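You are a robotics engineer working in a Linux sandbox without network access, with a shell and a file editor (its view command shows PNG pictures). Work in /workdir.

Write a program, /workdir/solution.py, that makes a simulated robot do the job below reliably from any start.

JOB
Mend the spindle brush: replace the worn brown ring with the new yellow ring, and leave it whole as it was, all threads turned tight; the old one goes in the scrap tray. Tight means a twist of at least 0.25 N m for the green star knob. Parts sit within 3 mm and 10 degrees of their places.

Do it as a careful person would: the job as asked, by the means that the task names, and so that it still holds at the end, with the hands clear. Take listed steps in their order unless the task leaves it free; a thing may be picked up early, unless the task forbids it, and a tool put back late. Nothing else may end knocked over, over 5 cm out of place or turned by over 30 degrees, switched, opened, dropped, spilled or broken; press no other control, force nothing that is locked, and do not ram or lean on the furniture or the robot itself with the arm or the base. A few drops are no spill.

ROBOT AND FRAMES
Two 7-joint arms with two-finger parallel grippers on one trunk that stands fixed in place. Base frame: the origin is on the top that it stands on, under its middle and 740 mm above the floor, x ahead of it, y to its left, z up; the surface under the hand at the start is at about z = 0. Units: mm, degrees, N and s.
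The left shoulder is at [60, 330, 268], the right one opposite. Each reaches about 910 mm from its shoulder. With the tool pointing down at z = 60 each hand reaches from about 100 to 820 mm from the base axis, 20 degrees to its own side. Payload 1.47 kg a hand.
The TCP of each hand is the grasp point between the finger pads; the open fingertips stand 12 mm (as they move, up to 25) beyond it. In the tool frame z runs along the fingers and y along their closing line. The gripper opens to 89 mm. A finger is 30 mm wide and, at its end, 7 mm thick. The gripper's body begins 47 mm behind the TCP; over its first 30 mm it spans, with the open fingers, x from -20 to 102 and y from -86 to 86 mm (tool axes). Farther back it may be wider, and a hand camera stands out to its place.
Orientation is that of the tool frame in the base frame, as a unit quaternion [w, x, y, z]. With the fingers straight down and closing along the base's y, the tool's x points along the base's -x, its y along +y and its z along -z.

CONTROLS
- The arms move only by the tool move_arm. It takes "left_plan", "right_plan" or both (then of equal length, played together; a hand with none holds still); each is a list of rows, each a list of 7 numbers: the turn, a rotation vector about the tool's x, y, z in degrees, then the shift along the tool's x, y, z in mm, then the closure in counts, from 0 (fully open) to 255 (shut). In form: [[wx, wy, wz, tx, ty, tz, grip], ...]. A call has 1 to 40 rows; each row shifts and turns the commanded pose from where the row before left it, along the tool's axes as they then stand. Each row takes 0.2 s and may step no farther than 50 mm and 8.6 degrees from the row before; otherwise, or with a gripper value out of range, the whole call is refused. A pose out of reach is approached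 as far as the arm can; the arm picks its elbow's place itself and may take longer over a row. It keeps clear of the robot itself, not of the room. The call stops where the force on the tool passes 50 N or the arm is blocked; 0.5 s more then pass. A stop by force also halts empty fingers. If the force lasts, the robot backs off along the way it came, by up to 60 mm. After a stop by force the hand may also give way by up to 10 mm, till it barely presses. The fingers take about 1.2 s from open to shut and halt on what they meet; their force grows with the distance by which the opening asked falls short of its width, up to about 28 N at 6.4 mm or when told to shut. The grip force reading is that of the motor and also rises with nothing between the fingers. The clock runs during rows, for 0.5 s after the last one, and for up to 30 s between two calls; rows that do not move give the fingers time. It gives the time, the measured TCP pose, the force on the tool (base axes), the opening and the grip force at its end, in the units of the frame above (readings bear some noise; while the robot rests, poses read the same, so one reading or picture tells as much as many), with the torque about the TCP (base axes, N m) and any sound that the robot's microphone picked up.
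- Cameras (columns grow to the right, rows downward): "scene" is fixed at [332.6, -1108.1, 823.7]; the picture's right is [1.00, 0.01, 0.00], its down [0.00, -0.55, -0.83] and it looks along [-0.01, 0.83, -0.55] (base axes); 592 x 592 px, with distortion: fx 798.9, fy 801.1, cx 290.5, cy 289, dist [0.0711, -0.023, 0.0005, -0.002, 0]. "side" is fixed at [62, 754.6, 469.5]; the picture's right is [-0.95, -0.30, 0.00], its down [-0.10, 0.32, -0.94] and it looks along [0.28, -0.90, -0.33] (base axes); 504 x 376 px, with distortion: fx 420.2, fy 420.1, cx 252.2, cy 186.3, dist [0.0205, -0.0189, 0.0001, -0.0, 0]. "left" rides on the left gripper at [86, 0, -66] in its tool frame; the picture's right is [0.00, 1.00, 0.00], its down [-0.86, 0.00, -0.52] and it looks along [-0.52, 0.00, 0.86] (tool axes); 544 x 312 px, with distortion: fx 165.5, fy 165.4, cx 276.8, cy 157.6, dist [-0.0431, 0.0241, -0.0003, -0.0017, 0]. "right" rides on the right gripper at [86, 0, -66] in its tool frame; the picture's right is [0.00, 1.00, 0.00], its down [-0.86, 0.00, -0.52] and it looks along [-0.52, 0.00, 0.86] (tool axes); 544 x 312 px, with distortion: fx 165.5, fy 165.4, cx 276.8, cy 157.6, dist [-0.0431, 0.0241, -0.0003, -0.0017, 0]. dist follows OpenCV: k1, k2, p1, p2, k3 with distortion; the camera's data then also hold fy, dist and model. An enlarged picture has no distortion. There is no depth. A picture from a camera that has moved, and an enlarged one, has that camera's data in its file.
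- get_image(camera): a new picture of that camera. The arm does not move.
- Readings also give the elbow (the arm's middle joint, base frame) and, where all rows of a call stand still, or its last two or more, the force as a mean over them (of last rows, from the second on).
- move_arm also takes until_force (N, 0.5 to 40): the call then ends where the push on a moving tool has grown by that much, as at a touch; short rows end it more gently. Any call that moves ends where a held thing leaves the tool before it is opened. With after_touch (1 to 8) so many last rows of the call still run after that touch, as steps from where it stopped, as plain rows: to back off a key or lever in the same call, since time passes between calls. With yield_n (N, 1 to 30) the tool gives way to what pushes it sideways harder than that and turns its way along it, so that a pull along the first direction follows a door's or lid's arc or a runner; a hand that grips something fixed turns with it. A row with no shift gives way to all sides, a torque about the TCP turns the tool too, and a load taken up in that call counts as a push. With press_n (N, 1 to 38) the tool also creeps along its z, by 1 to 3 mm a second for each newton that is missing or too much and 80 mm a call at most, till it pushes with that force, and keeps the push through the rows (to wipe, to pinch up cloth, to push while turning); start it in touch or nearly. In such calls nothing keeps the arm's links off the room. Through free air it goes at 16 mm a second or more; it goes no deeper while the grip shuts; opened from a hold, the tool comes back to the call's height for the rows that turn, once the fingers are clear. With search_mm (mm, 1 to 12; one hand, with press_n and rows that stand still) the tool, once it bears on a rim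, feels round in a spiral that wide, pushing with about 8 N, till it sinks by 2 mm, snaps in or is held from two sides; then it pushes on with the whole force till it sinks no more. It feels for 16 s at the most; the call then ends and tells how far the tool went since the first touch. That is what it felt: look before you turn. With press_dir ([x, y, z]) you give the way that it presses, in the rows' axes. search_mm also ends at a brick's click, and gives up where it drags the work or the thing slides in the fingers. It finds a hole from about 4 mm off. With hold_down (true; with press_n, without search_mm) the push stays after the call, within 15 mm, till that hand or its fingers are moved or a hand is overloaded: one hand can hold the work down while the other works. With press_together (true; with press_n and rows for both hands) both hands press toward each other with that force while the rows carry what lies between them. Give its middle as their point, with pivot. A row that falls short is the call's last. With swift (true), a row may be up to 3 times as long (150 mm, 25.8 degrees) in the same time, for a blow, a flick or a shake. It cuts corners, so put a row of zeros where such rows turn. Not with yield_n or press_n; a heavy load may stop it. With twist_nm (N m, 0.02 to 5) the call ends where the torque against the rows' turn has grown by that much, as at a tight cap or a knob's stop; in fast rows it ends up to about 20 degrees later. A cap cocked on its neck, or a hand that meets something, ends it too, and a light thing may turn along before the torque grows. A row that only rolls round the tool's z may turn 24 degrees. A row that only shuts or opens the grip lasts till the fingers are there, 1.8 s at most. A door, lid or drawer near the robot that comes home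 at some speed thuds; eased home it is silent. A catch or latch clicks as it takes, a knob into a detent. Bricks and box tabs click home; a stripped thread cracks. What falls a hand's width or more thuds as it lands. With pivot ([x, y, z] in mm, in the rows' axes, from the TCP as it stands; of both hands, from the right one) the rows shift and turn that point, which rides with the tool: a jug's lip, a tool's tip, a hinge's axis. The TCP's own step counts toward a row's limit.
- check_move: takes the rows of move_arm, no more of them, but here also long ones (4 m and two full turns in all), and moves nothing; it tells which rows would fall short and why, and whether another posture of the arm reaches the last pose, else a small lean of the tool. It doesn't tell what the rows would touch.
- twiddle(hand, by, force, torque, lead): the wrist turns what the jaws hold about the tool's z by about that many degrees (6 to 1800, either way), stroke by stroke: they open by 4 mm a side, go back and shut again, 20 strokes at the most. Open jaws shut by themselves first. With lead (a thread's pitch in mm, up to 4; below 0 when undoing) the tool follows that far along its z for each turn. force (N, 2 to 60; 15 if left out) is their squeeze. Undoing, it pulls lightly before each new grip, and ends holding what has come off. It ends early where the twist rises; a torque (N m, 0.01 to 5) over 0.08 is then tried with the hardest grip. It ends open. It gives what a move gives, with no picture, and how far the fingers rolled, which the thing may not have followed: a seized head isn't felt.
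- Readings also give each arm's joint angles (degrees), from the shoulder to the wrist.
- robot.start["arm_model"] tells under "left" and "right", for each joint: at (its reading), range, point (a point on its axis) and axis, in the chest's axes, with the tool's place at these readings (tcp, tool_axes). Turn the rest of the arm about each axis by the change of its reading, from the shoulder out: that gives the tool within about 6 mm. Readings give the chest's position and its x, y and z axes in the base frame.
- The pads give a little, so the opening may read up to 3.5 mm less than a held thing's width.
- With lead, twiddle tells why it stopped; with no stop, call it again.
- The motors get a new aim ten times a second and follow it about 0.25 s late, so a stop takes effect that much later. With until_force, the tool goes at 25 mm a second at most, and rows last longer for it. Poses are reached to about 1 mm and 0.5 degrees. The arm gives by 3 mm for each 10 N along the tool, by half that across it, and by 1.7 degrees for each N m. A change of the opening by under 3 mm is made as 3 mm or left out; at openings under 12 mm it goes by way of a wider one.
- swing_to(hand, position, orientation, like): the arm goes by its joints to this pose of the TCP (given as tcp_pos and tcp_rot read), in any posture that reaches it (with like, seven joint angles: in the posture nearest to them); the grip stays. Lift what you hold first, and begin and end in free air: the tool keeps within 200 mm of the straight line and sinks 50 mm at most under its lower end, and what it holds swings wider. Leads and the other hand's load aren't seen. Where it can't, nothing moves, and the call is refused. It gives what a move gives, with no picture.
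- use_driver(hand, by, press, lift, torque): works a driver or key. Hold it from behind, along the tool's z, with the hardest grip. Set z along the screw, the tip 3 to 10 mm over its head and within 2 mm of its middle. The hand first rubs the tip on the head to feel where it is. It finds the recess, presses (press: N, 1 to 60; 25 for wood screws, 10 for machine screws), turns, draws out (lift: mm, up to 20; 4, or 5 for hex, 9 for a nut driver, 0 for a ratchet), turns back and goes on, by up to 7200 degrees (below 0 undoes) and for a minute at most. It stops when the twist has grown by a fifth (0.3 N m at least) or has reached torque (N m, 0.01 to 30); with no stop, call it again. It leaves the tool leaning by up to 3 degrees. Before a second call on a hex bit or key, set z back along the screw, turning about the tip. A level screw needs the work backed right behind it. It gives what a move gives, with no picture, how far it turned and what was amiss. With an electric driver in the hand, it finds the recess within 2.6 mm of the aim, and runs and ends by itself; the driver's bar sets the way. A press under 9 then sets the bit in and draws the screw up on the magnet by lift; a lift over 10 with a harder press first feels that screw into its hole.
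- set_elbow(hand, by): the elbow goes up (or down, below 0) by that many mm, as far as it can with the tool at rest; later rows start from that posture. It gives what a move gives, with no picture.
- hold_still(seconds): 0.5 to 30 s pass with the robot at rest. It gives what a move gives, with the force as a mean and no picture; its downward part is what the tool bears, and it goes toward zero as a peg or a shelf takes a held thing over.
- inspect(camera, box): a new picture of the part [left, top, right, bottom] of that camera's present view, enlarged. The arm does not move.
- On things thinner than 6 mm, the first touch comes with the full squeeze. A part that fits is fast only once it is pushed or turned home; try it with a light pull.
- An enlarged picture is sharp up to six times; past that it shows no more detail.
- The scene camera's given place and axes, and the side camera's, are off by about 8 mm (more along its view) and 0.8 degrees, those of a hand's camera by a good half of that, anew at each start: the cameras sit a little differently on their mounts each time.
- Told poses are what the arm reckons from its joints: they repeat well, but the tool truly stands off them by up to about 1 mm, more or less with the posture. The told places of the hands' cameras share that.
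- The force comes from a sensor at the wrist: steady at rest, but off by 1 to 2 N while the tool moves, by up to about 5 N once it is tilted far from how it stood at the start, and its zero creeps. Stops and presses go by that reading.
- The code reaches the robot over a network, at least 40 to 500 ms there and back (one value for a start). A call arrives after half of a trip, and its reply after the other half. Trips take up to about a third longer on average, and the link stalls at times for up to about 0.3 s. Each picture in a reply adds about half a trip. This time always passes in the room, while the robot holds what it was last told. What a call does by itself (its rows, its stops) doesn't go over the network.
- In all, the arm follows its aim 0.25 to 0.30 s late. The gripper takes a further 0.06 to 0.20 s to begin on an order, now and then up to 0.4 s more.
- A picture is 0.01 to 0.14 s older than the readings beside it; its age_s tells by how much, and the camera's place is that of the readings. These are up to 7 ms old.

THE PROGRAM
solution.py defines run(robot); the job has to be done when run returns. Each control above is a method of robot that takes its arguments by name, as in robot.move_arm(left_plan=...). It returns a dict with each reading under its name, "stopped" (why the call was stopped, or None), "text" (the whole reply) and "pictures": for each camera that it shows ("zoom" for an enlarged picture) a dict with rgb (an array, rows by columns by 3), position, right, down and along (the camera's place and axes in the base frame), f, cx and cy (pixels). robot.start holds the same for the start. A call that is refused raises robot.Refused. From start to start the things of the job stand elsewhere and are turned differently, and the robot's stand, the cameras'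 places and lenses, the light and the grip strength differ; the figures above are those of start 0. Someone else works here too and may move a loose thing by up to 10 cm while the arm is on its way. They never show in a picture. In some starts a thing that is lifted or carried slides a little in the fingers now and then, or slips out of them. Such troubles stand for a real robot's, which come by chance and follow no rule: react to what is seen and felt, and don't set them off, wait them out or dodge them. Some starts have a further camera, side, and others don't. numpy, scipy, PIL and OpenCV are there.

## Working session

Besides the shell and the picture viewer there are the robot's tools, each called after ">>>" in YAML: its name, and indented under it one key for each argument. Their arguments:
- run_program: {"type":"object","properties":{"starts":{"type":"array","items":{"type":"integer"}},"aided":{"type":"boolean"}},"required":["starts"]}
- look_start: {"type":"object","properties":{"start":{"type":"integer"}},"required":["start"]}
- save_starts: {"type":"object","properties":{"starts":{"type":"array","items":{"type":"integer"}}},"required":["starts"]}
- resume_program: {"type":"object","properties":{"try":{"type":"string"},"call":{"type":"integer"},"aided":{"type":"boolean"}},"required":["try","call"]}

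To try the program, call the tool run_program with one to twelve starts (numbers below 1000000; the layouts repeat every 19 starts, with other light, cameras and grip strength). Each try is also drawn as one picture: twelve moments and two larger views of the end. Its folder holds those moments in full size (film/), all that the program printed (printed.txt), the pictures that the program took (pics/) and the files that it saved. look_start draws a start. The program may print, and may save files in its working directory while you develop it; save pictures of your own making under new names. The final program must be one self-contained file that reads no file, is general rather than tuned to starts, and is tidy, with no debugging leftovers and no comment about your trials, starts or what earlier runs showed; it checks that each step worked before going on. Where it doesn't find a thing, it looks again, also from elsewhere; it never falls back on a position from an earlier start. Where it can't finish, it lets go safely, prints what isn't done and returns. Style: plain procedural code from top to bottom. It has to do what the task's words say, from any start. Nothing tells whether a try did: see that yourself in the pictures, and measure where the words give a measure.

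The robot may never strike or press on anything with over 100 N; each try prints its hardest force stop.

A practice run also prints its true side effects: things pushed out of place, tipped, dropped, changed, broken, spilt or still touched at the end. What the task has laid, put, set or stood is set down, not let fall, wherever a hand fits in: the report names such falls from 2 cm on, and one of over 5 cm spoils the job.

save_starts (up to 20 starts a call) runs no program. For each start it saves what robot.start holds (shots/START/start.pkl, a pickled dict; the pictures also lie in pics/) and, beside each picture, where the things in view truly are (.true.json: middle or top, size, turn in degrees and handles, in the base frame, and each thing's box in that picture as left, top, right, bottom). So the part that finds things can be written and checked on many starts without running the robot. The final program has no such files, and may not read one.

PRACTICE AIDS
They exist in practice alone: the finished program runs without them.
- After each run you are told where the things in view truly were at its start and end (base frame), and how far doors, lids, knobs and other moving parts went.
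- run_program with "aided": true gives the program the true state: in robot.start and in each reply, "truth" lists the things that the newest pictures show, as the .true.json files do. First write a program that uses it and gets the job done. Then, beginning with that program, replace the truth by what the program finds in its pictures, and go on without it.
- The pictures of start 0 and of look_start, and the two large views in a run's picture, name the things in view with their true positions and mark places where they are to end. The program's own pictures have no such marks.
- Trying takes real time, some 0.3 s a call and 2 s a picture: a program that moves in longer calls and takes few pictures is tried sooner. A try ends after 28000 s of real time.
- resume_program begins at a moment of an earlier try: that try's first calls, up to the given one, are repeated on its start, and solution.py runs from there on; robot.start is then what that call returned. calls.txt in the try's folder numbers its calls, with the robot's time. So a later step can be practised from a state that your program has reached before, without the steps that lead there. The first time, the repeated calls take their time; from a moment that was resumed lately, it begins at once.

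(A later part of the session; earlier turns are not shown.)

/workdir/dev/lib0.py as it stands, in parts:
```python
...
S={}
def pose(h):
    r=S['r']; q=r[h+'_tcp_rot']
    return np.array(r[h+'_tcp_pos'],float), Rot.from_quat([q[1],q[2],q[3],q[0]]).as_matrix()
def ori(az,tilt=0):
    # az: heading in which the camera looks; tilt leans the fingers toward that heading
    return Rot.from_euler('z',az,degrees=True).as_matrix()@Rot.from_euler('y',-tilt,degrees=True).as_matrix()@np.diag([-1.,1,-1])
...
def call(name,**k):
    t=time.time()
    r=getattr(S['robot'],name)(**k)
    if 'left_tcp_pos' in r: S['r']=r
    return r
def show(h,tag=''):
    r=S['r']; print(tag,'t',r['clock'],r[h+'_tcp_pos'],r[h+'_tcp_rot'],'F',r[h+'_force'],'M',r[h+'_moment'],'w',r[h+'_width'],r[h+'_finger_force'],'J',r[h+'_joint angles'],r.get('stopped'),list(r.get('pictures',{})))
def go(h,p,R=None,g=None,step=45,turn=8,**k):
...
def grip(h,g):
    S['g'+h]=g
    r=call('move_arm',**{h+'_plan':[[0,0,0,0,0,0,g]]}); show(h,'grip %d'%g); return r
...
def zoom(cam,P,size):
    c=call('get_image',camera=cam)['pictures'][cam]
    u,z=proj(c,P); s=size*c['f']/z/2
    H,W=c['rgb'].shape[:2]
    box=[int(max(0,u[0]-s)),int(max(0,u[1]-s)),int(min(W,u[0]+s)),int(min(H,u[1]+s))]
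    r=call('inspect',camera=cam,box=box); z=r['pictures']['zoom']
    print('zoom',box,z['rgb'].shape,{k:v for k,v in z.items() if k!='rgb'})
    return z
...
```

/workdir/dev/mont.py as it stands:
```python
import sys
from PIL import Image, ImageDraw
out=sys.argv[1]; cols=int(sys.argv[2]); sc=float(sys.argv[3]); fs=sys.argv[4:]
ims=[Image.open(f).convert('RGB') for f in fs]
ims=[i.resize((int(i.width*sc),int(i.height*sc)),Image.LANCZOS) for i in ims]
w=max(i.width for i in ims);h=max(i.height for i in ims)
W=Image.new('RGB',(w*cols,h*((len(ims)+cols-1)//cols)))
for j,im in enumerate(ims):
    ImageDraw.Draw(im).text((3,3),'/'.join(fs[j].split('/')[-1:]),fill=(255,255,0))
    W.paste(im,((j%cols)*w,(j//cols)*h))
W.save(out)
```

```bash
cd /workdir/runs/003_start0; cat calls.txt; grep -v '^right\|^chest\|elbow' printed.txt | cut -c1-300 | head -90
```

```text
1 2.8 s move_arm
2 4.2 s move_arm
3 5.3 s move_arm
4 8.3 s move_arm
5 8.7 s get_image
6 9.3 s inspect
7 34.7 s twiddle
8 35.0 s get_image
9 70.4 s twiddle
10 70.8 s get_image
11 106.2 s twiddle
12 106.6 s get_image
13 142.3 s twiddle
14 142.6 s get_image
15 177.8 s twiddle
16 178.2 s get_image
17 214.0 s twiddle
18 214.3 s get_image
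19 233.9 s twiddle
20 234.3 s get_image
go [ 223 -120  240] t 2.8 [223.3, -119.7, 240.1] [0.0, 0.0, 1.0, 0.0] F [-0.1, 0.0, 0.1] M [0.0, -0.03, 0.0] w 88.9 0.0 J [53.5, 1.3, 16.7, 113.5, -0.4, 65.2, -109.7] None []
go [ 223 -120  181] t 4.2 [223.7, -119.7, 181.5] [0.0, 0.0, 1.0, 0.0] F [0.3, 0.1, -0.1] M [0.0, 0.04, 0.0] w 58.0 0.1 J [53.3, 4.8, 17.0, 119.5, -1.7, 56.0, -108.8] None []
go [ 223 -120  181] t 5.3 [222.4, -119.8, 180.6] [0.0, 0.001, 1.0, 0.0] F [0.1, -0.2, 0.0] M [0.04, 0.01, 0.0] w 58.0 0.0 J [53.4, 4.7, 17.1, 119.7, -1.7, 55.8, -108.7] None []
grip 255 t 8.3 [222.6, -120.2, 180.8] [0.0, 0.0, 1.0, -0.001] F [2.0, -0.4, 0.1] M [0.03, 0.04, -0.02] w 42.8 27.6 J [53.4, 4.7, 17.1, 119.7, -1.7, 55.7, -108.7] None []
zoom [192, 116, 363, 287] (314, 544, 3) {'position': array([ 136.4, -120.7,  247.2]), 'right': array([-4.0e-04,  1.0e+00, -1.4e-03]), 'down': array([0.8556, 0.0011, 0.5177]), 'along': array([ 0.5177, -0.001 , -0.8556]), 'f': 297.1, 'cx': 269.9, 'cy': 75.7, 'age_s': 0.043}
   T green star knob [223.0, -120.0, 164.0] -90.0 0
clock: 34.7
left_tcp_pos: [222.8, -120.3, 182.3]
left_tcp_rot: [-0.001, 1.0, 0.0, -0.001]
left_force: [-0.2, 0.1, 0.0]
left_mean force: [-0.16, 0.09, -0.14]
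left_moment: [-0.01, -0.03, 0.01]
left_width: 63.4
left_finger_force: 0.1
left_joint angles: [52.8, 4.8, 17.7, 119.4, -1.7, 56.2, 71.4]
fingers rolled: -360.0
strokes: 3
   T green star knob [223.0, -120.0, 165.0] -90.0 0
clock: 70.4
left_tcp_pos: [223.2, -120.3, 183.6]
left_tcp_rot: [0.001, 1.0, 0.001, -0.003]
left_force: [-0.1, -0.2, -0.2]
left_mean force: [-0.12, -0.31, -0.2]
left_moment: [0.05, -0.03, 0.01]
left_width: 63.4
left_finger_force: 0.0
left_joint angles: [46.6, 4.8, 23.9, 119.3, -2.0, 56.3, 71.6]
fingers rolled: -360.0
strokes: 3
   T green star knob [223.0, -120.0, 166.0] -90.0 0
clock: 106.2
left_tcp_pos: [223.3, -120.1, 186.0]
left_tcp_rot: [0.008, 1.0, -0.002, 0.0]
left_force: [0.1, -0.1, -0.2]
left_mean force: [0.1, -0.15, -0.3]
left_moment: [0.03, 0.01, 0.0]
left_width: 62.6
left_finger_force: 0.2
left_joint angles: [43.0, 4.1, 27.4, 120.0, -1.9, 55.5, 71.3]
fingers rolled: -360.0
strokes: 3
   T green star knob [223.0, -120.0, 167.0] -91.0 0
clock: 142.3
left_tcp_pos: [223.6, -119.9, 187.2]
left_tcp_rot: [0.007, 1.0, -0.002, -0.001]
left_force: [0.0, 0.0, -0.1]
left_mean force: [0.03, -0.11, -0.05]
left_moment: [0.02, 0.01, 0.0]
left_width: 63.7
left_finger_force: 0.1
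left_joint angles: [41.1, 4.2, 29.3, 119.8, -2.0, 55.9, 71.3]
fingers rolled: -360.0
strokes: 3
   T green star knob [223.0, -120.0, 169.0] -91.0 0
clock: 177.8
left_tcp_pos: [223.5, -120.0, 188.0]
left_tcp_rot: [0.008, 1.0, -0.002, 0.002]
left_force: [0.0, 0.1, -0.1]
left_mean force: [-0.02, -0.03, -0.06]
left_moment: [0.0, 0.0, 0.01]
left_width: 63.7
left_finger_force: 0.1
left_joint angles: [40.0, 4.1, 30.5, 119.8, -2.3, 55.8, 71.6]
fingers rolled: -360.0
strokes: 3
   T green star knob [223.0, -120.0, 170.0] -91.0 0
clock: 214.0
left_tcp_pos: [223.7, -120.3, 189.4]
left_tcp_rot: [0.003, 1.0, -0.001, 0.004]
left_force: [-0.1, 0.0, 0.0]
left_mean force: [-0.13, -0.08, -0.04]
left_moment: [0.01, -0.02, -0.01]
left_width: 63.7
left_finger_force: 0.1
left_joint angles: [39.6, 4.3, 31.1, 119.3, -2.9, 56.5, 72.1]
fingers rolled: -360.0
strokes: 3
   T green star knob [223.0, -120.0, 171.0] -91.0 0
clock: 233.9
left_tcp_pos: [222.7, -120.2, 195.8]
left_tcp_rot: [0.003, 0.766, 0.643, 0.002]
left_force: [0.1, -0.2, 0.0]
left_moment: [0.04, 0.0, -0.01]
left_width: 42.8
left_finger_force: 27.2
left_joint angles: [42.4, 3.9, 28.5, 118.5, -2.5, 57.9, 152.1]
fingers rolled: -260.0
strokes: 2
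stopped: it has come off its thread and is still held
   T green star knob [223.0, -120.0, 178.0] 169.0 1
```

View /workdir/runs/003_start0/film.png

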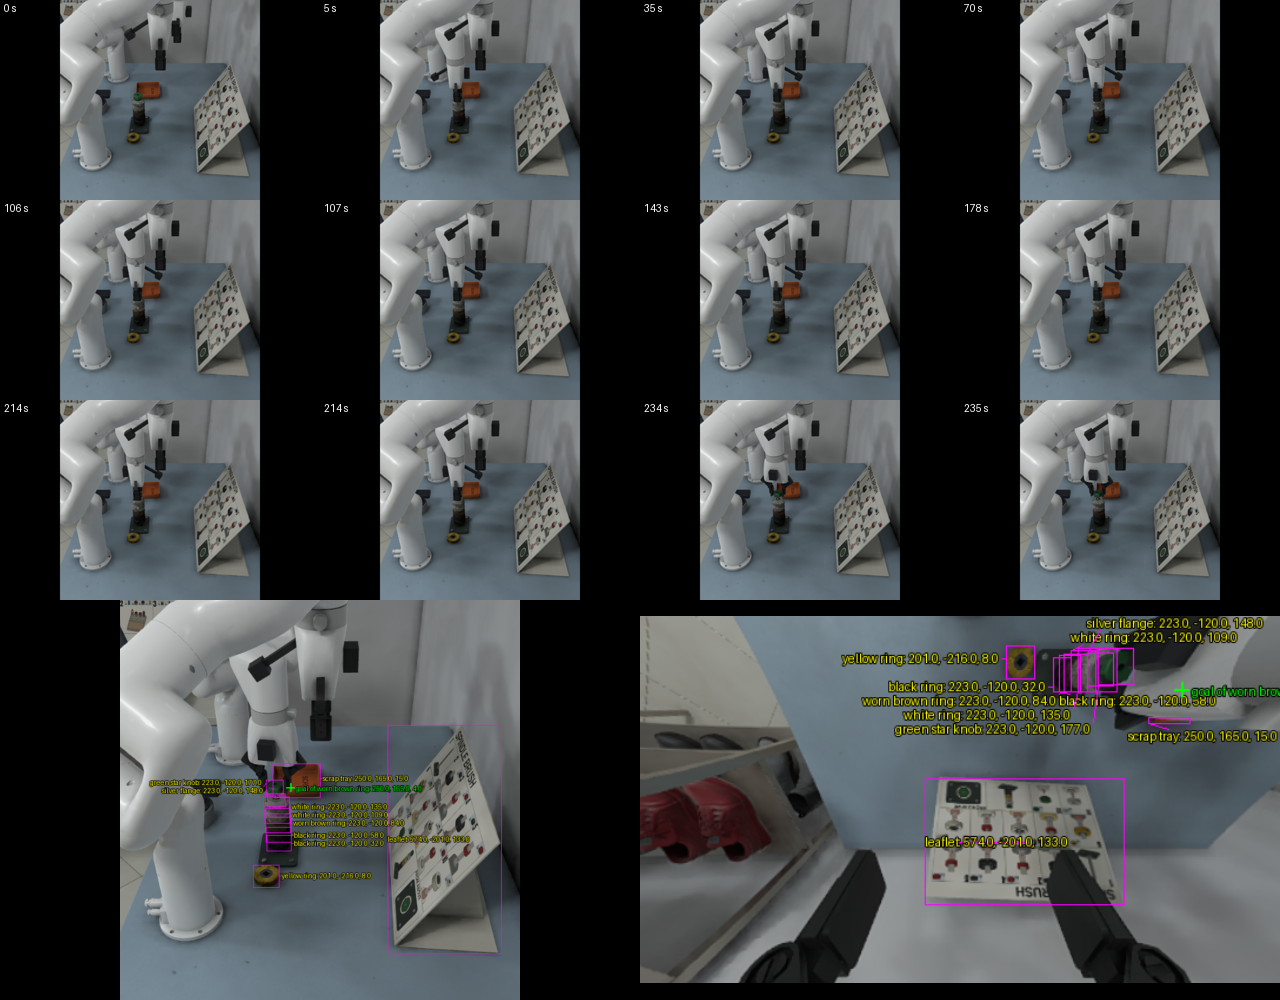

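```bash
cd /workdir; cat > dev/e3.py <<'E'
def tr(names):
    for t in S['r'].get('truth',[]):
        if any(n in t['name'] for n in names): print('   T',t['name'],t.get('centre'),t['yaw'],t.get('tilt'))
def run(robot):
    S['robot']=robot; S['r']=robot.start
    h='left'; S['gleft']=255
    p,R=pose(h)
    go(h,p+[0,0,40])
    go(h,[330,20,240],ori(-30,0))
    zoom(h,pose(h)[0]-[0,0,15],100)
    go(h,[330,20,40],ori(-30,0))
    go(h,[330,20,15],ori(-30,0),until_force=3,step=3)
    zoom(h,pose(h)[0]-[0,0,15],100)
    grip(h,60)
    go(h,[330,20,240],ori(-30,0))
    go(h,[223,-120,230],ori(-90,35))
    zoom(h,[223,-120,150],80)
    go(h,[223,-60,180],ori(-90,50))
    zoom(h,[223,-120,150],80)
    zoom(h,[223,-120,100],200)
    # look at the left gripper with the right camera
    go(h,[330,0,300],ori(0,0),g=0)
    go('right',[330,-260,330],ori(90,58))
    zoom('right',[330,0,350],260)
    go(h,[330,0,300],ori(90,0),g=0)
    zoom('right',[330,0,350],260)
    grip(h,175)
    zoom('right',[330,0,330],160)
    grip(h,100)
    zoom('right',[330,0,330],160)
    go(h,[330,0,300],ori(45,0))
    zoom('right',[330,0,330],160)
E
cat dev/lib0.py dev/e3.py > solution.py
```

```text
(no output)
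```

>>> resume_program:
  try: "003_start0"
  call: 20
  aided: true

```text
start 0: the program ran to its end; ended at 274 s after 34 calls; force stops 0; side effects: none; picture: runs/004_start0/film.png
truly, at the start (base frame, mm): black ring middle [223.0, -120.0, 32.0], turned -90.0 degrees; black ring middle [223.0, -120.0, 58.0], turned -90.0 degrees; yellow ring middle [201.0, -216.0, 8.0], turned -39.0 degrees; red spacer middle [223.0, -120.0, 97.0], turned -90.0 degrees; white ring middle [223.0, -120.0, 110.0], turned -90.0 degrees; red spacer middle [223.0, -120.0, 123.0], turned -90.0 degrees; white ring middle [223.0, -120.0, 136.0], turned -90.0 degrees; silver flange middle [223.0, -120.0, 149.0], turned -90.0 degrees; green star knob middle [223.0, -120.0, 164.0], turned -90.0 degrees; worn brown ring middle [223.0, -120.0, 84.0], turned -90.0 degrees; brush scrap top [250.0, 165.0, 4.0], turned -87.0 degrees; leaflet middle [574.0, -201.0, 133.0], turned -94.0 degrees; scrap tray middle [250.0, 165.0, 15.0], turned -87.0 degrees
truly, at the end (base frame, mm): black ring middle [223.0, -120.0, 32.0], turned -90.0 degrees; black ring middle [223.0, -120.0, 58.0], turned -90.0 degrees; red spacer middle [223.0, -120.0, 71.0], turned -90.0 degrees; yellow ring middle [201.0, -216.0, 8.0], turned -39.0 degrees; red spacer middle [223.0, -120.0, 96.0], turned -90.0 degrees; white ring middle [223.0, -120.0, 109.0], turned -90.0 degrees; red spacer middle [223.0, -120.0, 122.0], turned -90.0 degrees; white ring middle [223.0, -120.0, 135.0], turned -90.0 degrees; silver flange middle [223.0, -120.0, 148.0], turned -90.0 degrees; green star knob middle [330.0, 20.0, 10.0], turned -121.0 degrees; worn brown ring middle [223.0, -120.0, 84.0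], turned -90.0 degrees; brush scrap top [250.0, 165.0, 4.0], turned -87.0 degrees; scrap tray middle [250.0, 165.0, 15.0], turned -87.0 degrees; leaflet middle [574.0, -201.0, 133.0], turned -94.0 degrees
4.7, 'cx': 272.4, 'cy': 206.9, 'age_s': 0.041}
go [330   0 300] t 259.2 [317.6, -7.8, 283.6] [0.038, 0.085, 0.995, -0.037] F [-0.1, 0.0, 0.0] M [0.0, -0.02, -0.01] w 88.9 0.0 J [-46.1, -69.0, 59.2, 119.2, 60.2, 99.7, 175.6] None []
go [ 330 -260  330] t 262.1 [328.4, -278.3, 361.3] [0.267, -0.482, 0.791, 0.266] F [-0.2, -0.1, 0.3] M [-0.02, 0.01, -0.03] w 88.9 0.1 J [98.1, -115.6, -32.5, 140.2, -47.0, 101.5, -175.2] None []
zoom [265, 133, 386, 254] (314, 544, 3) {'position': array([ 283.8, -377.1,  349.9]), 'right': array([-0.9049,  0.3936,  0.1617]), 'down': array([0.2482, 0.1796, 0.9519]), 'along': array([ 0.3456,  0.9016, -0.2602]), 'f': 419.7, 'cx': 145.1, 'cy': 63.4, 'age_s': 0.026}
go [330   0 300] t 264.3 [317.8, -7.6, 284.0] [0.037, 0.086, 0.995, -0.039] F [-0.1, -0.1, 0.1] M [0.01, -0.01, 0.0] w 88.9 0.0 J [-46.1, -68.8, 59.2, 119.2, 60.2, 99.7, 175.5] None []
zoom [265, 134, 386, 254] (314, 544, 3) {'position': array([ 283.8, -377.1,  349.9]), 'right': array([-0.9049,  0.3936,  0.1617]), 'down': array([0.2482, 0.1796, 0.9519]), 'along': array([ 0.3456,  0.9016, -0.2601]), 'f': 423.3, 'cx': 144.0, 'cy': 61.3, 'age_s': 0.039}
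grip 175 t 267.4 [317.8, -7.7, 283.9] [0.037, 0.086, 0.995, -0.039] F [-0.1, -0.1, 0.1] M [0.02, -0.01, -0.01] w 27.7 0.0 J [-46.1, -68.8, 59.2, 119.2, 60.2, 99.7, 175.5] None []
zoom [287, 148, 360, 221] (314, 544, 3) {'position': array([ 283.8, -377.1,  349.9]), 'right': array([-0.9049,  0.3936,  0.1617]), 'down': array([0.2482, 0.1796, 0.9519]), 'along': array([ 0.3456,  0.9016, -0.2602]), 'f': 699.7, 'cx': 71.3, 'cy': 40.9, 'age_s': 0.028}
grip 100 t 270.0 [317.8, -7.7, 283.9] [0.037, 0.086, 0.995, -0.039] F [0.0, -0.1, 0.1] M [0.02, 0.0, -0.01] w 54.4 0.0 J [-46.1, -68.8, 59.2, 119.2, 60.2, 99.7, 175.5] None []
zoom [287, 148, 360, 221] (314, 544, 3) {'position': array([ 283.8, -377.1,  349.9]), 'right': array([-0.9049,  0.3936,  0.1617]), 'down': array([0.2482, 0.1796, 0.9519]), 'along': array([ 0.3456,  0.9016, -0.2601]), 'f': 699.7, 'cx': 71.3, 'cy': 40.9, 'age_s': 0.042}
go [330   0 300] t 272.3 [317.8, -7.7, 283.9] [0.037, 0.086, 0.995, -0.039] F [-0.2, -0.1, 0.0] M [0.01, -0.04, 0.0] w 54.4 0.1 J [-46.1, -68.8, 59.2, 119.2, 60.2, 99.7, 175.5] None []
zoom [287, 148, 360, 221] (314, 544, 3) {'position': array([ 283.8, -377.1,  349.9]), 'right': array([-0.9049,  0.3936,  0.1617]), 'down': array([0.2482, 0.1796, 0.9519]), 'along': array([ 0.3456,  0.9016, -0.2602]), 'f': 699.7, 'cx': 71.3, 'cy': 40.9, 'age_s': 0.045}
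```

```bash
cd /workdir; ls runs; d=$(ls -d runs/* | tail -1); cut -c1-250 $d/printed.txt | grep -v '^zoom'; python3 dev/mont.py /tmp/a.png 3 1.1 $d/pics/*zoom.png
```

```text
002_start0
003_start0
004_start0
go [ 222.5 -120.3  235.8] t 235.7 [222.2, -120.0, 235.1] [0.003, 0.767, 0.642, 0.002] F [0.1, 0.1, -0.5] M [-0.01, 0.01, 0.0] w 42.8 27.8 J [42.1, 1.5, 28.5, 114.3, -1.1, 64.2, 151.0] None []
go [330  20 240] t 238.4 [330.3, 20.0, 240.3] [-0.001, 0.258, 0.966, 0.0] F [0.0, 0.2, -0.3] M [-0.02, -0.01, -0.01] w 42.8 27.3 J [-25.1, -30.2, 63.7, 125.6, 28.4, 71.3, 175.4] None []
go [330  20  40] t 241.4 [329.6, 19.2, 39.3] [0.0, 0.259, 0.966, 0.001] F [-0.2, 0.0, 0.0] M [0.01, -0.04, 0.0] w 42.8 27.2 J [-55.0, -38.0, 105.7, 136.9, 54.8, 46.4, 160.2] None []
go [330  20  15] t 243.6 [330.8, 19.7, 28.7] [0.0, 0.259, 0.966, 0.001] F [0.1, -0.2, 0.3] M [-0.01, 0.02, 0.0] w 42.8 27.3 J [-57.2, -38.9, 108.4, 136.7, 56.7, 45.4, 158.9] stopped in row 6 (left hand): the force on the tool changed by as much as wa
grip 60 t 246.5 [330.8, 19.8, 28.7] [0.0, 0.259, 0.966, 0.001] F [0.2, -0.1, 0.1] M [0.02, 0.02, -0.01] w 67.7 0.0 J [-57.2, -38.9, 108.4, 136.7, 56.7, 45.4, 158.9] None []
go [330  20 240] t 248.4 [329.1, 21.5, 240.0] [0.002, 0.259, 0.966, -0.003] F [0.0, 0.0, 0.2] M [0.01, 0.0, 0.0] w 67.7 0.1 J [-33.2, -41.4, 66.5, 125.3, 38.8, 77.2, 166.8] None []
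go [ 223 -120  230] t 251.1 [222.9, -120.4, 229.7] [0.211, 0.674, 0.676, -0.21] F [0.2, 0.1, 0.1] M [0.0, 0.0, -0.01] w 67.7 0.1 J [-1.0, -33.4, 62.3, 139.8, 71.9, 44.9, 105.9] None []
go [223 -60 180] t 253.6 [223.5, -60.1, 180.5] [0.301, 0.642, 0.638, -0.3] F [0.1, 0.2, 0.2] M [0.02, 0.03, -0.03] w 67.7 0.0 J [9.0, -34.2, 52.3, 158.1, 105.8, 44.1, 70.0] None []
go [330   0 300] t 259.2 [317.6, -7.8, 283.6] [0.038, 0.085, 0.995, -0.037] F [-0.1, 0.0, 0.0] M [0.0, -0.02, -0.01] w 88.9 0.0 J [-46.1, -69.0, 59.2, 119.2, 60.2, 99.7, 175.6] None []
go [ 330 -260  330] t 262.1 [328.4, -278.3, 361.3] [0.267, -0.482, 0.791, 0.266] F [-0.2, -0.1, 0.3] M [-0.02, 0.01, -0.03] w 88.9 0.1 J [98.1, -115.6, -32.5, 140.2, -47.0, 101.5, -175.2] None []
go [330   0 300] t 264.3 [317.8, -7.6, 284.0] [0.037, 0.086, 0.995, -0.039] F [-0.1, -0.1, 0.1] M [0.01, -0.01, 0.0] w 88.9 0.0 J [-46.1, -68.8, 59.2, 119.2, 60.2, 99.7, 175.5] None []
grip 175 t 267.4 [317.8, -7.7, 283.9] [0.037, 0.086, 0.995, -0.039] F [-0.1, -0.1, 0.1] M [0.02, -0.01, -0.01] w 27.7 0.0 J [-46.1, -68.8, 59.2, 119.2, 60.2, 99.7, 175.5] None []
grip 100 t 270.0 [317.8, -7.7, 283.9] [0.037, 0.086, 0.995, -0.039] F [0.0, -0.1, 0.1] M [0.02, 0.0, -0.01] w 54.4 0.0 J [-46.1, -68.8, 59.2, 119.2, 60.2, 99.7, 175.5] None []
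go [330   0 300] t 272.3 [317.8, -7.7, 283.9] [0.037, 0.086, 0.995, -0.039] F [-0.2, -0.1, 0.0] M [0.01, -0.04, 0.0] w 54.4 0.1 J [-46.1, -68.8, 59.2, 119.2, 60.2, 99.7, 175.5] None []
```

View /tmp/a.png

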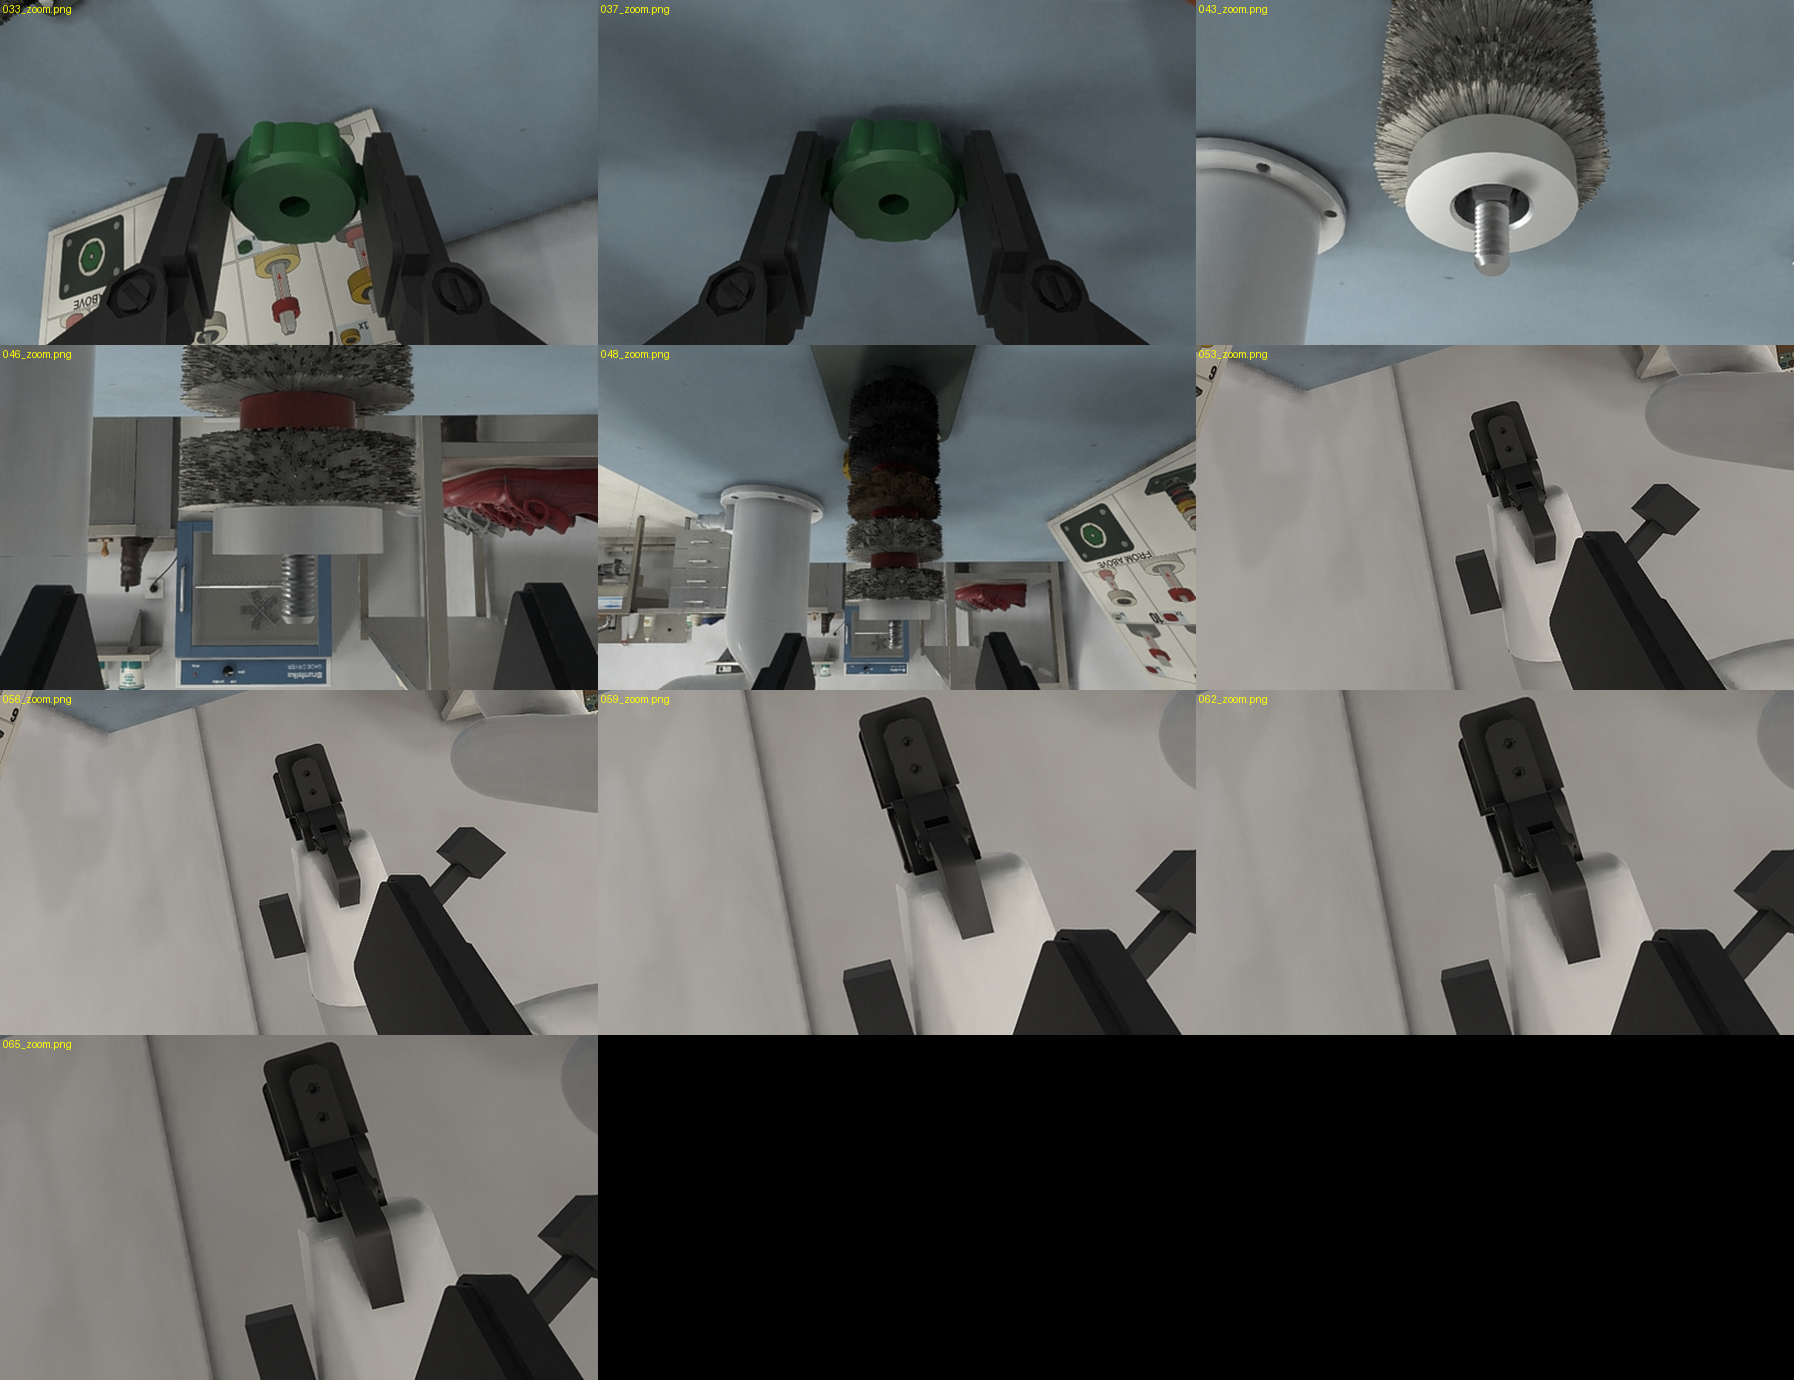

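```bash
cd /workdir; cat > dev/kin.py <<'E'
def ori(heading, tilt=0.0):
    h, t = np.radians(heading), np.radians(tilt)
    x = np.array([np.cos(t) * np.cos(h), np.cos(t) * np.sin(h), np.sin(t)])
    z = np.array([np.sin(t) * np.cos(h), np.sin(t) * np.sin(h), -np.cos(t)])
    return np.column_stack([x, np.cross(z, x), z])

def chain(hand, q):
    m = S['model'][hand]
    q = np.atleast_2d(q)
    R = np.tile(np.eye(3), (len(q), 1, 1)); t = np.tile(S['chest'], (len(q), 1))
    points, axes = [], []
    for j in range(7):
        a, p = np.array(m['axis'][j]), np.array(m['point'][j])
        a = a/np.linalg.norm(a)
        points.append(R @ p + t); axes.append(R @ a)
        turn = Rot.from_rotvec(np.radians(q[:, j] - m['at'][j])[:, None] * a).as_matrix()
        R = R @ turn
        t = points[-1] - R @ p
    return R @ np.array(m['tcp']) + t, R @ np.array(m['tool_axes']).T, np.stack(points, 1), np.stack(axes, 1)

def solve(hand, P, R, j3=0.0):
    P = np.atleast_2d(np.array(P,float)); R = np.broadcast_to(R, (len(P), 3, 3))
    side = 1.0 if hand == 'left' else -1.0
    wrist = P - 247 * R[:, :, 2] - [60, 330 * side, 0]
    bearing = np.degrees(np.arctan2(wrist[:, 1], wrist[:, 0]))
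    heading = np.degrees(np.arctan2(R[:, 1, 0], R[:, 0, 0]))
    q = np.tile([0., 5, j3, 105, 0, 70, 0], (len(P), 1))
    q[:, 0] = -side * bearing - j3
    q[:, 6] = 90 + side * (heading - bearing)
    free = [0, 1, 3, 4, 5, 6]
    for _ in range(25):
        p, r, points, axes = chain(hand, q)
        e = np.hstack([P - p, 200 * Rot.from_matrix(R @ r.transpose(0, 2, 1)).as_rotvec()])
        J = np.concatenate([np.cross(axes, p[:, None] - points), 200 * axes], 2)[:, free]
        d = np.linalg.solve(J @ J.transpose(0, 2, 1) + 100 * np.eye(6), J @ e[:, :, None])[:, :, 0]
        q[:, free] += np.degrees(d / np.maximum(1, np.abs(d).max(1, keepdims=True) / 0.35))
    q = (q + 180) % 360 - 180
    lo, hi = np.array(S['model'][hand]['range']).T
    margin = np.minimum(q - lo, hi - q).min(1)
    return q, np.where(np.linalg.norm(e, axis=1) < 2, margin, -100)

def quat(R):
    x,y,z,w=Rot.from_matrix(R).as_quat(); return [float(w),float(x),float(y),float(z)]
def swing(h,p,R,j3=0):
    q,m=solve(h,p,R,j3)
    try:
        r=call('swing_to',hand=h,position=[float(v) for v in p],orientation=quat(R),like=[float(v) for v in q[0]])
        show(h,'swing %s %s'%(np.round(p),np.round(q[0]))); return r
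    except S['robot'].Refused as e:
        print('refused',h,p,q,m,e)
def init(robot):
    S['robot']=robot; S['r']=robot.start; S['model']=robot.start['arm_model']; S['chest']=np.array(robot.start['chest position'],float)
def tr(names):
    for t in S['r'].get('truth',[]):
        if any(n in t['name'] for n in names): print('   T',t['name'],t.get('centre'),t['yaw'],t.get('tilt'))
E
cat > dev/t1.py <<'E'
class Rb: pass
rb=Rb(); rb.start=pickle.load(open('shots/0/start.pkl','rb')); init(rb)
np.set_printoptions(precision=1,suppress=True)
print(chain('left',[53.8, -4.4, 23.3, 103.2, -38.7, 74.5, -94.2])[:2])
print(chain('right',[98.1, -115.6, -32.5, 140.2, -47.0, 101.5, -175.2])[:2], Rot.from_quat([-0.482, 0.791, 0.266,0.267]).as_matrix())
for h,s in (('left',1),('right',-1)):
  for p,hd in (([280,s*200,450],180),([280,s*200,450],s*150),([280,s*200,450],-s*150),([300,s*230,430],-s*30)):
    print(h,p,hd,solve(h,p,ori(hd,31)))
  print(solve(h,[250,s*330,430],ori(180,0)))
for hd in range(-180,180,30):
    print(hd,solve('left',[[223,-120,100],[223,130,100],[173,230,100]],ori(hd,35)))
E
cat dev/lib0.py dev/kin.py dev/t1.py > /tmp/t.py; python3 /tmp/t.py
```

```text
(array([[ 299.1, -120.5,  400.4]]), array([[[-0.8, -0. ,  0.6],
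        [-0. ,  1. , -0. ],
        [-0.6, -0. , -0.8]]]))
(array([[ 328.2, -278.8,  361.3]]), array([[[-0.4, -0.9,  0.2],
        [-0.6,  0.4,  0.7],
        [-0.7,  0.2, -0.7]]])) [[-0.4 -0.9  0.2]
 [-0.6  0.4  0.7]
 [-0.7  0.2 -0.7]]
left [280, 200, 450] 180 (array([[  19. ,  -14.2,    0. ,   94.8,   12.3,  128.3, -155.9]]), array([19.1]))
left [280, 200, 450] 150 (array([[  30.3,  -11.4,    0. ,   91.6,    0.2,  130.9, -179.6]]), array([-4.6]))
left [280, 200, 450] -150 (array([[   8.8,  -21.7,    0. ,  103. ,   22.3,  121.8, -133.3]]), array([41.7]))
left [300, 230, 430] -30 (array([[ 16.7, -64.6,   0. , 139.8,   7.1,  74.6, -13.4]]), array([41.2]))
(array([[ -0. , -49.4,   0. , 121.6,   0. , 107.8, 180. ]]), array([-5.]))
right [280, -200, 450] 180 (array([[  19. ,  -14.2,    0. ,   94.8,   12.3,  128.3, -155.8]]), array([19.2]))
right [280, -200, 450] -150 (array([[  30.4,  -11.4,    0. ,   91.6,    0.2,  130.9, -179.5]]), array([-4.5]))
right [280, -200, 450] 150 (array([[   8.8,  -21.7,    0. ,  103. ,   22.3,  121.8, -133.2]]), array([41.8]))
right [300, -230, 430] 30 (array([[ 16.8, -64.6,   0. , 139.8,   7. ,  74.6, -13.3]]), array([41.2]))
(array([[   0. ,  -49.4,    0. ,  121.7,   -0. ,  107.8, -180. ]]), array([-5.]))
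-180 (array([[  57.2,   25.1,    0. ,  107.7,   30.7,   70.8, -139.2],
       [  34.7,   -4.7,    0. ,  146.6,   20.5,   69.3, -157.9],
       [  22.5,  -23.5,    0. ,  163.6,   13.2,   73.2, -165.2]]), array([35.8, 17.1,  9.8]))
-150 (array([[  57. ,   15.3,    0. ,  124.1,   45.8,   53. , -125.5],
       [  27.9,  -13.8,    0. ,  156.9,   33.5,   61.8, -144.7],
       [   9.2,  -32.9,    0. ,  170.6,   22.4,   72.1, -153.5]]), array([49.5, 24.1, 10.4]))
-120 (array([[  62.8,    7.3,    0. ,  137. ,   64.9,   32.2, -112.8],
       [  26.4,  -27.7,    0. ,  169.8,   47.1,   51.4, -128.3],
       [  -3.9,  -51.8,    0. , -179.1,   29.6,   74.4, -138.1]]), array([  44. ,   11.2, -176.1]))
-90 (array([[  74.6,    5.6,    0. ,  140.6,   91.5,    8.8, -104.2],
       [  37.3,  -47.6,    0. , -175.7,   55.9,   33.4,  -98. ],
       [ -24.8, -105.2,    0. , -164.5,   32.4,  103.7, -110.9]]), array([  40.4, -172.7, -161.5]))
-60 (array([[  61.8,    7.2,    0. ,  138.1, -105.1,    1.1,  106.5],
       [  50.5,  -71.1,    0. , -160.9,   17.7,   18.2,  -24.7],
       [-135.7, -166.3,    0. , -171.1,   38.5, -165.6, -155.3]]), array([  42.9, -157.9, -168.1]))
-30 (array([[  74. ,    5.8,    0. ,  139.5,  -72.4,   24.7,  109.1],
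       [  52.1,  -61.6,    0. , -165.9,  -41.3,   19.1,   58.1],
       [-141. , -165.3,    0. , -172.5,  -22.8, -166.5,  165.2]]), array([  41.5, -162.9, -169.5]))
0 (array([[  82. ,   12.3,    0. ,  128.9,  -51.5,   46.5,  121.2],
       [  70.6,  -39.2,    0. ,  178.5,  -54.2,   41.8,  112.7],
       [ 127.6, -146.2,    0. , -157.8,  -43.2,  138.8,   98.1]]), array([  52.1,    2.5, -154.8]))
30 (array([[  83.5,   21.9,    0. ,  113.1,  -35.4,   65.3,  134.5],
       [  75.5,  -21.7,    0. ,  164.6,  -41.9,   55.9,  135.4],
       [  90.2,  -59. ,    0. , -176.2,  -30.6,   76.7,  133.1]]), array([  40.5,   16.4, -173.2]))
60 (array([[ 80.4,  31.3,   0. ,  97. , -21.7,  80.8, 149.5],
       [ 71.4,  -9.8,   0. , 152.5, -28.3,  65. , 149.9],
       [ 76.8, -36.2,   0. , 172.7, -24.4,  72.1, 150.3]]), array([25.5, 25.1,  8.3]))
90 (array([[ 74.6,  37.9,   0. ,  85.3,  -8.8,  90.9, 167.1],
       [ 63.5,  -2.3,   0. , 143.6, -15.7,  71.4, 162.9],
       [ 63.6, -25.1,   0. , 165. , -15.5,  72.9, 162.5]]), array([ 7.9, 12.1, 12.5]))
120 (array([[  67.8,   38.9,    0. ,   83.3,    4.4,   92.5, -173.4],
       [  53.9,    1.1,    0. ,  139.3,   -3.7,   74.5,  175.9],
       [  50. ,  -20. ,    0. ,  160.6,   -6. ,   74. ,  173.4]]), array([ 1.6, -0.9,  1.6]))
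150 (array([[  61.4,   33.9,    0. ,   92.4,   17.5,   84.8, -155. ],
       [  43.9,    0.2,    0. ,  140.4,    8.2,   73.8, -170.9],
       [  36.2,  -19.5,    0. ,  160.2,    3.7,   74.2, -176. ]]), array([20. ,  4.1, -1. ]))
```

```bash
cd /workdir; sed -i 's/q\[:, 6\] = 90 + side \* (heading - bearing)/q[:, 6] = side * (heading - bearing)/' dev/kin.py; cat > dev/e4.py <<'E'
def run(robot):
    init(robot)
    order=['left','right'] if robot.start['left_tcp_pos'][1]+robot.start['right_tcp_pos'][1]<0 else ['right','left']
    pics={}
    for h in order:
        s=1 if h=='left' else -1
        swing(h,[300,s*210,450],ori(-s*170,31))
    for h in order:
        pics[h]=call('get_image',camera=h)['pictures'][h]
    pickle.dump(pics,open('survey.pkl','wb'))
E
cat dev/lib0.py dev/kin.py dev/e4.py > solution.py
```

```text
(no output)
```

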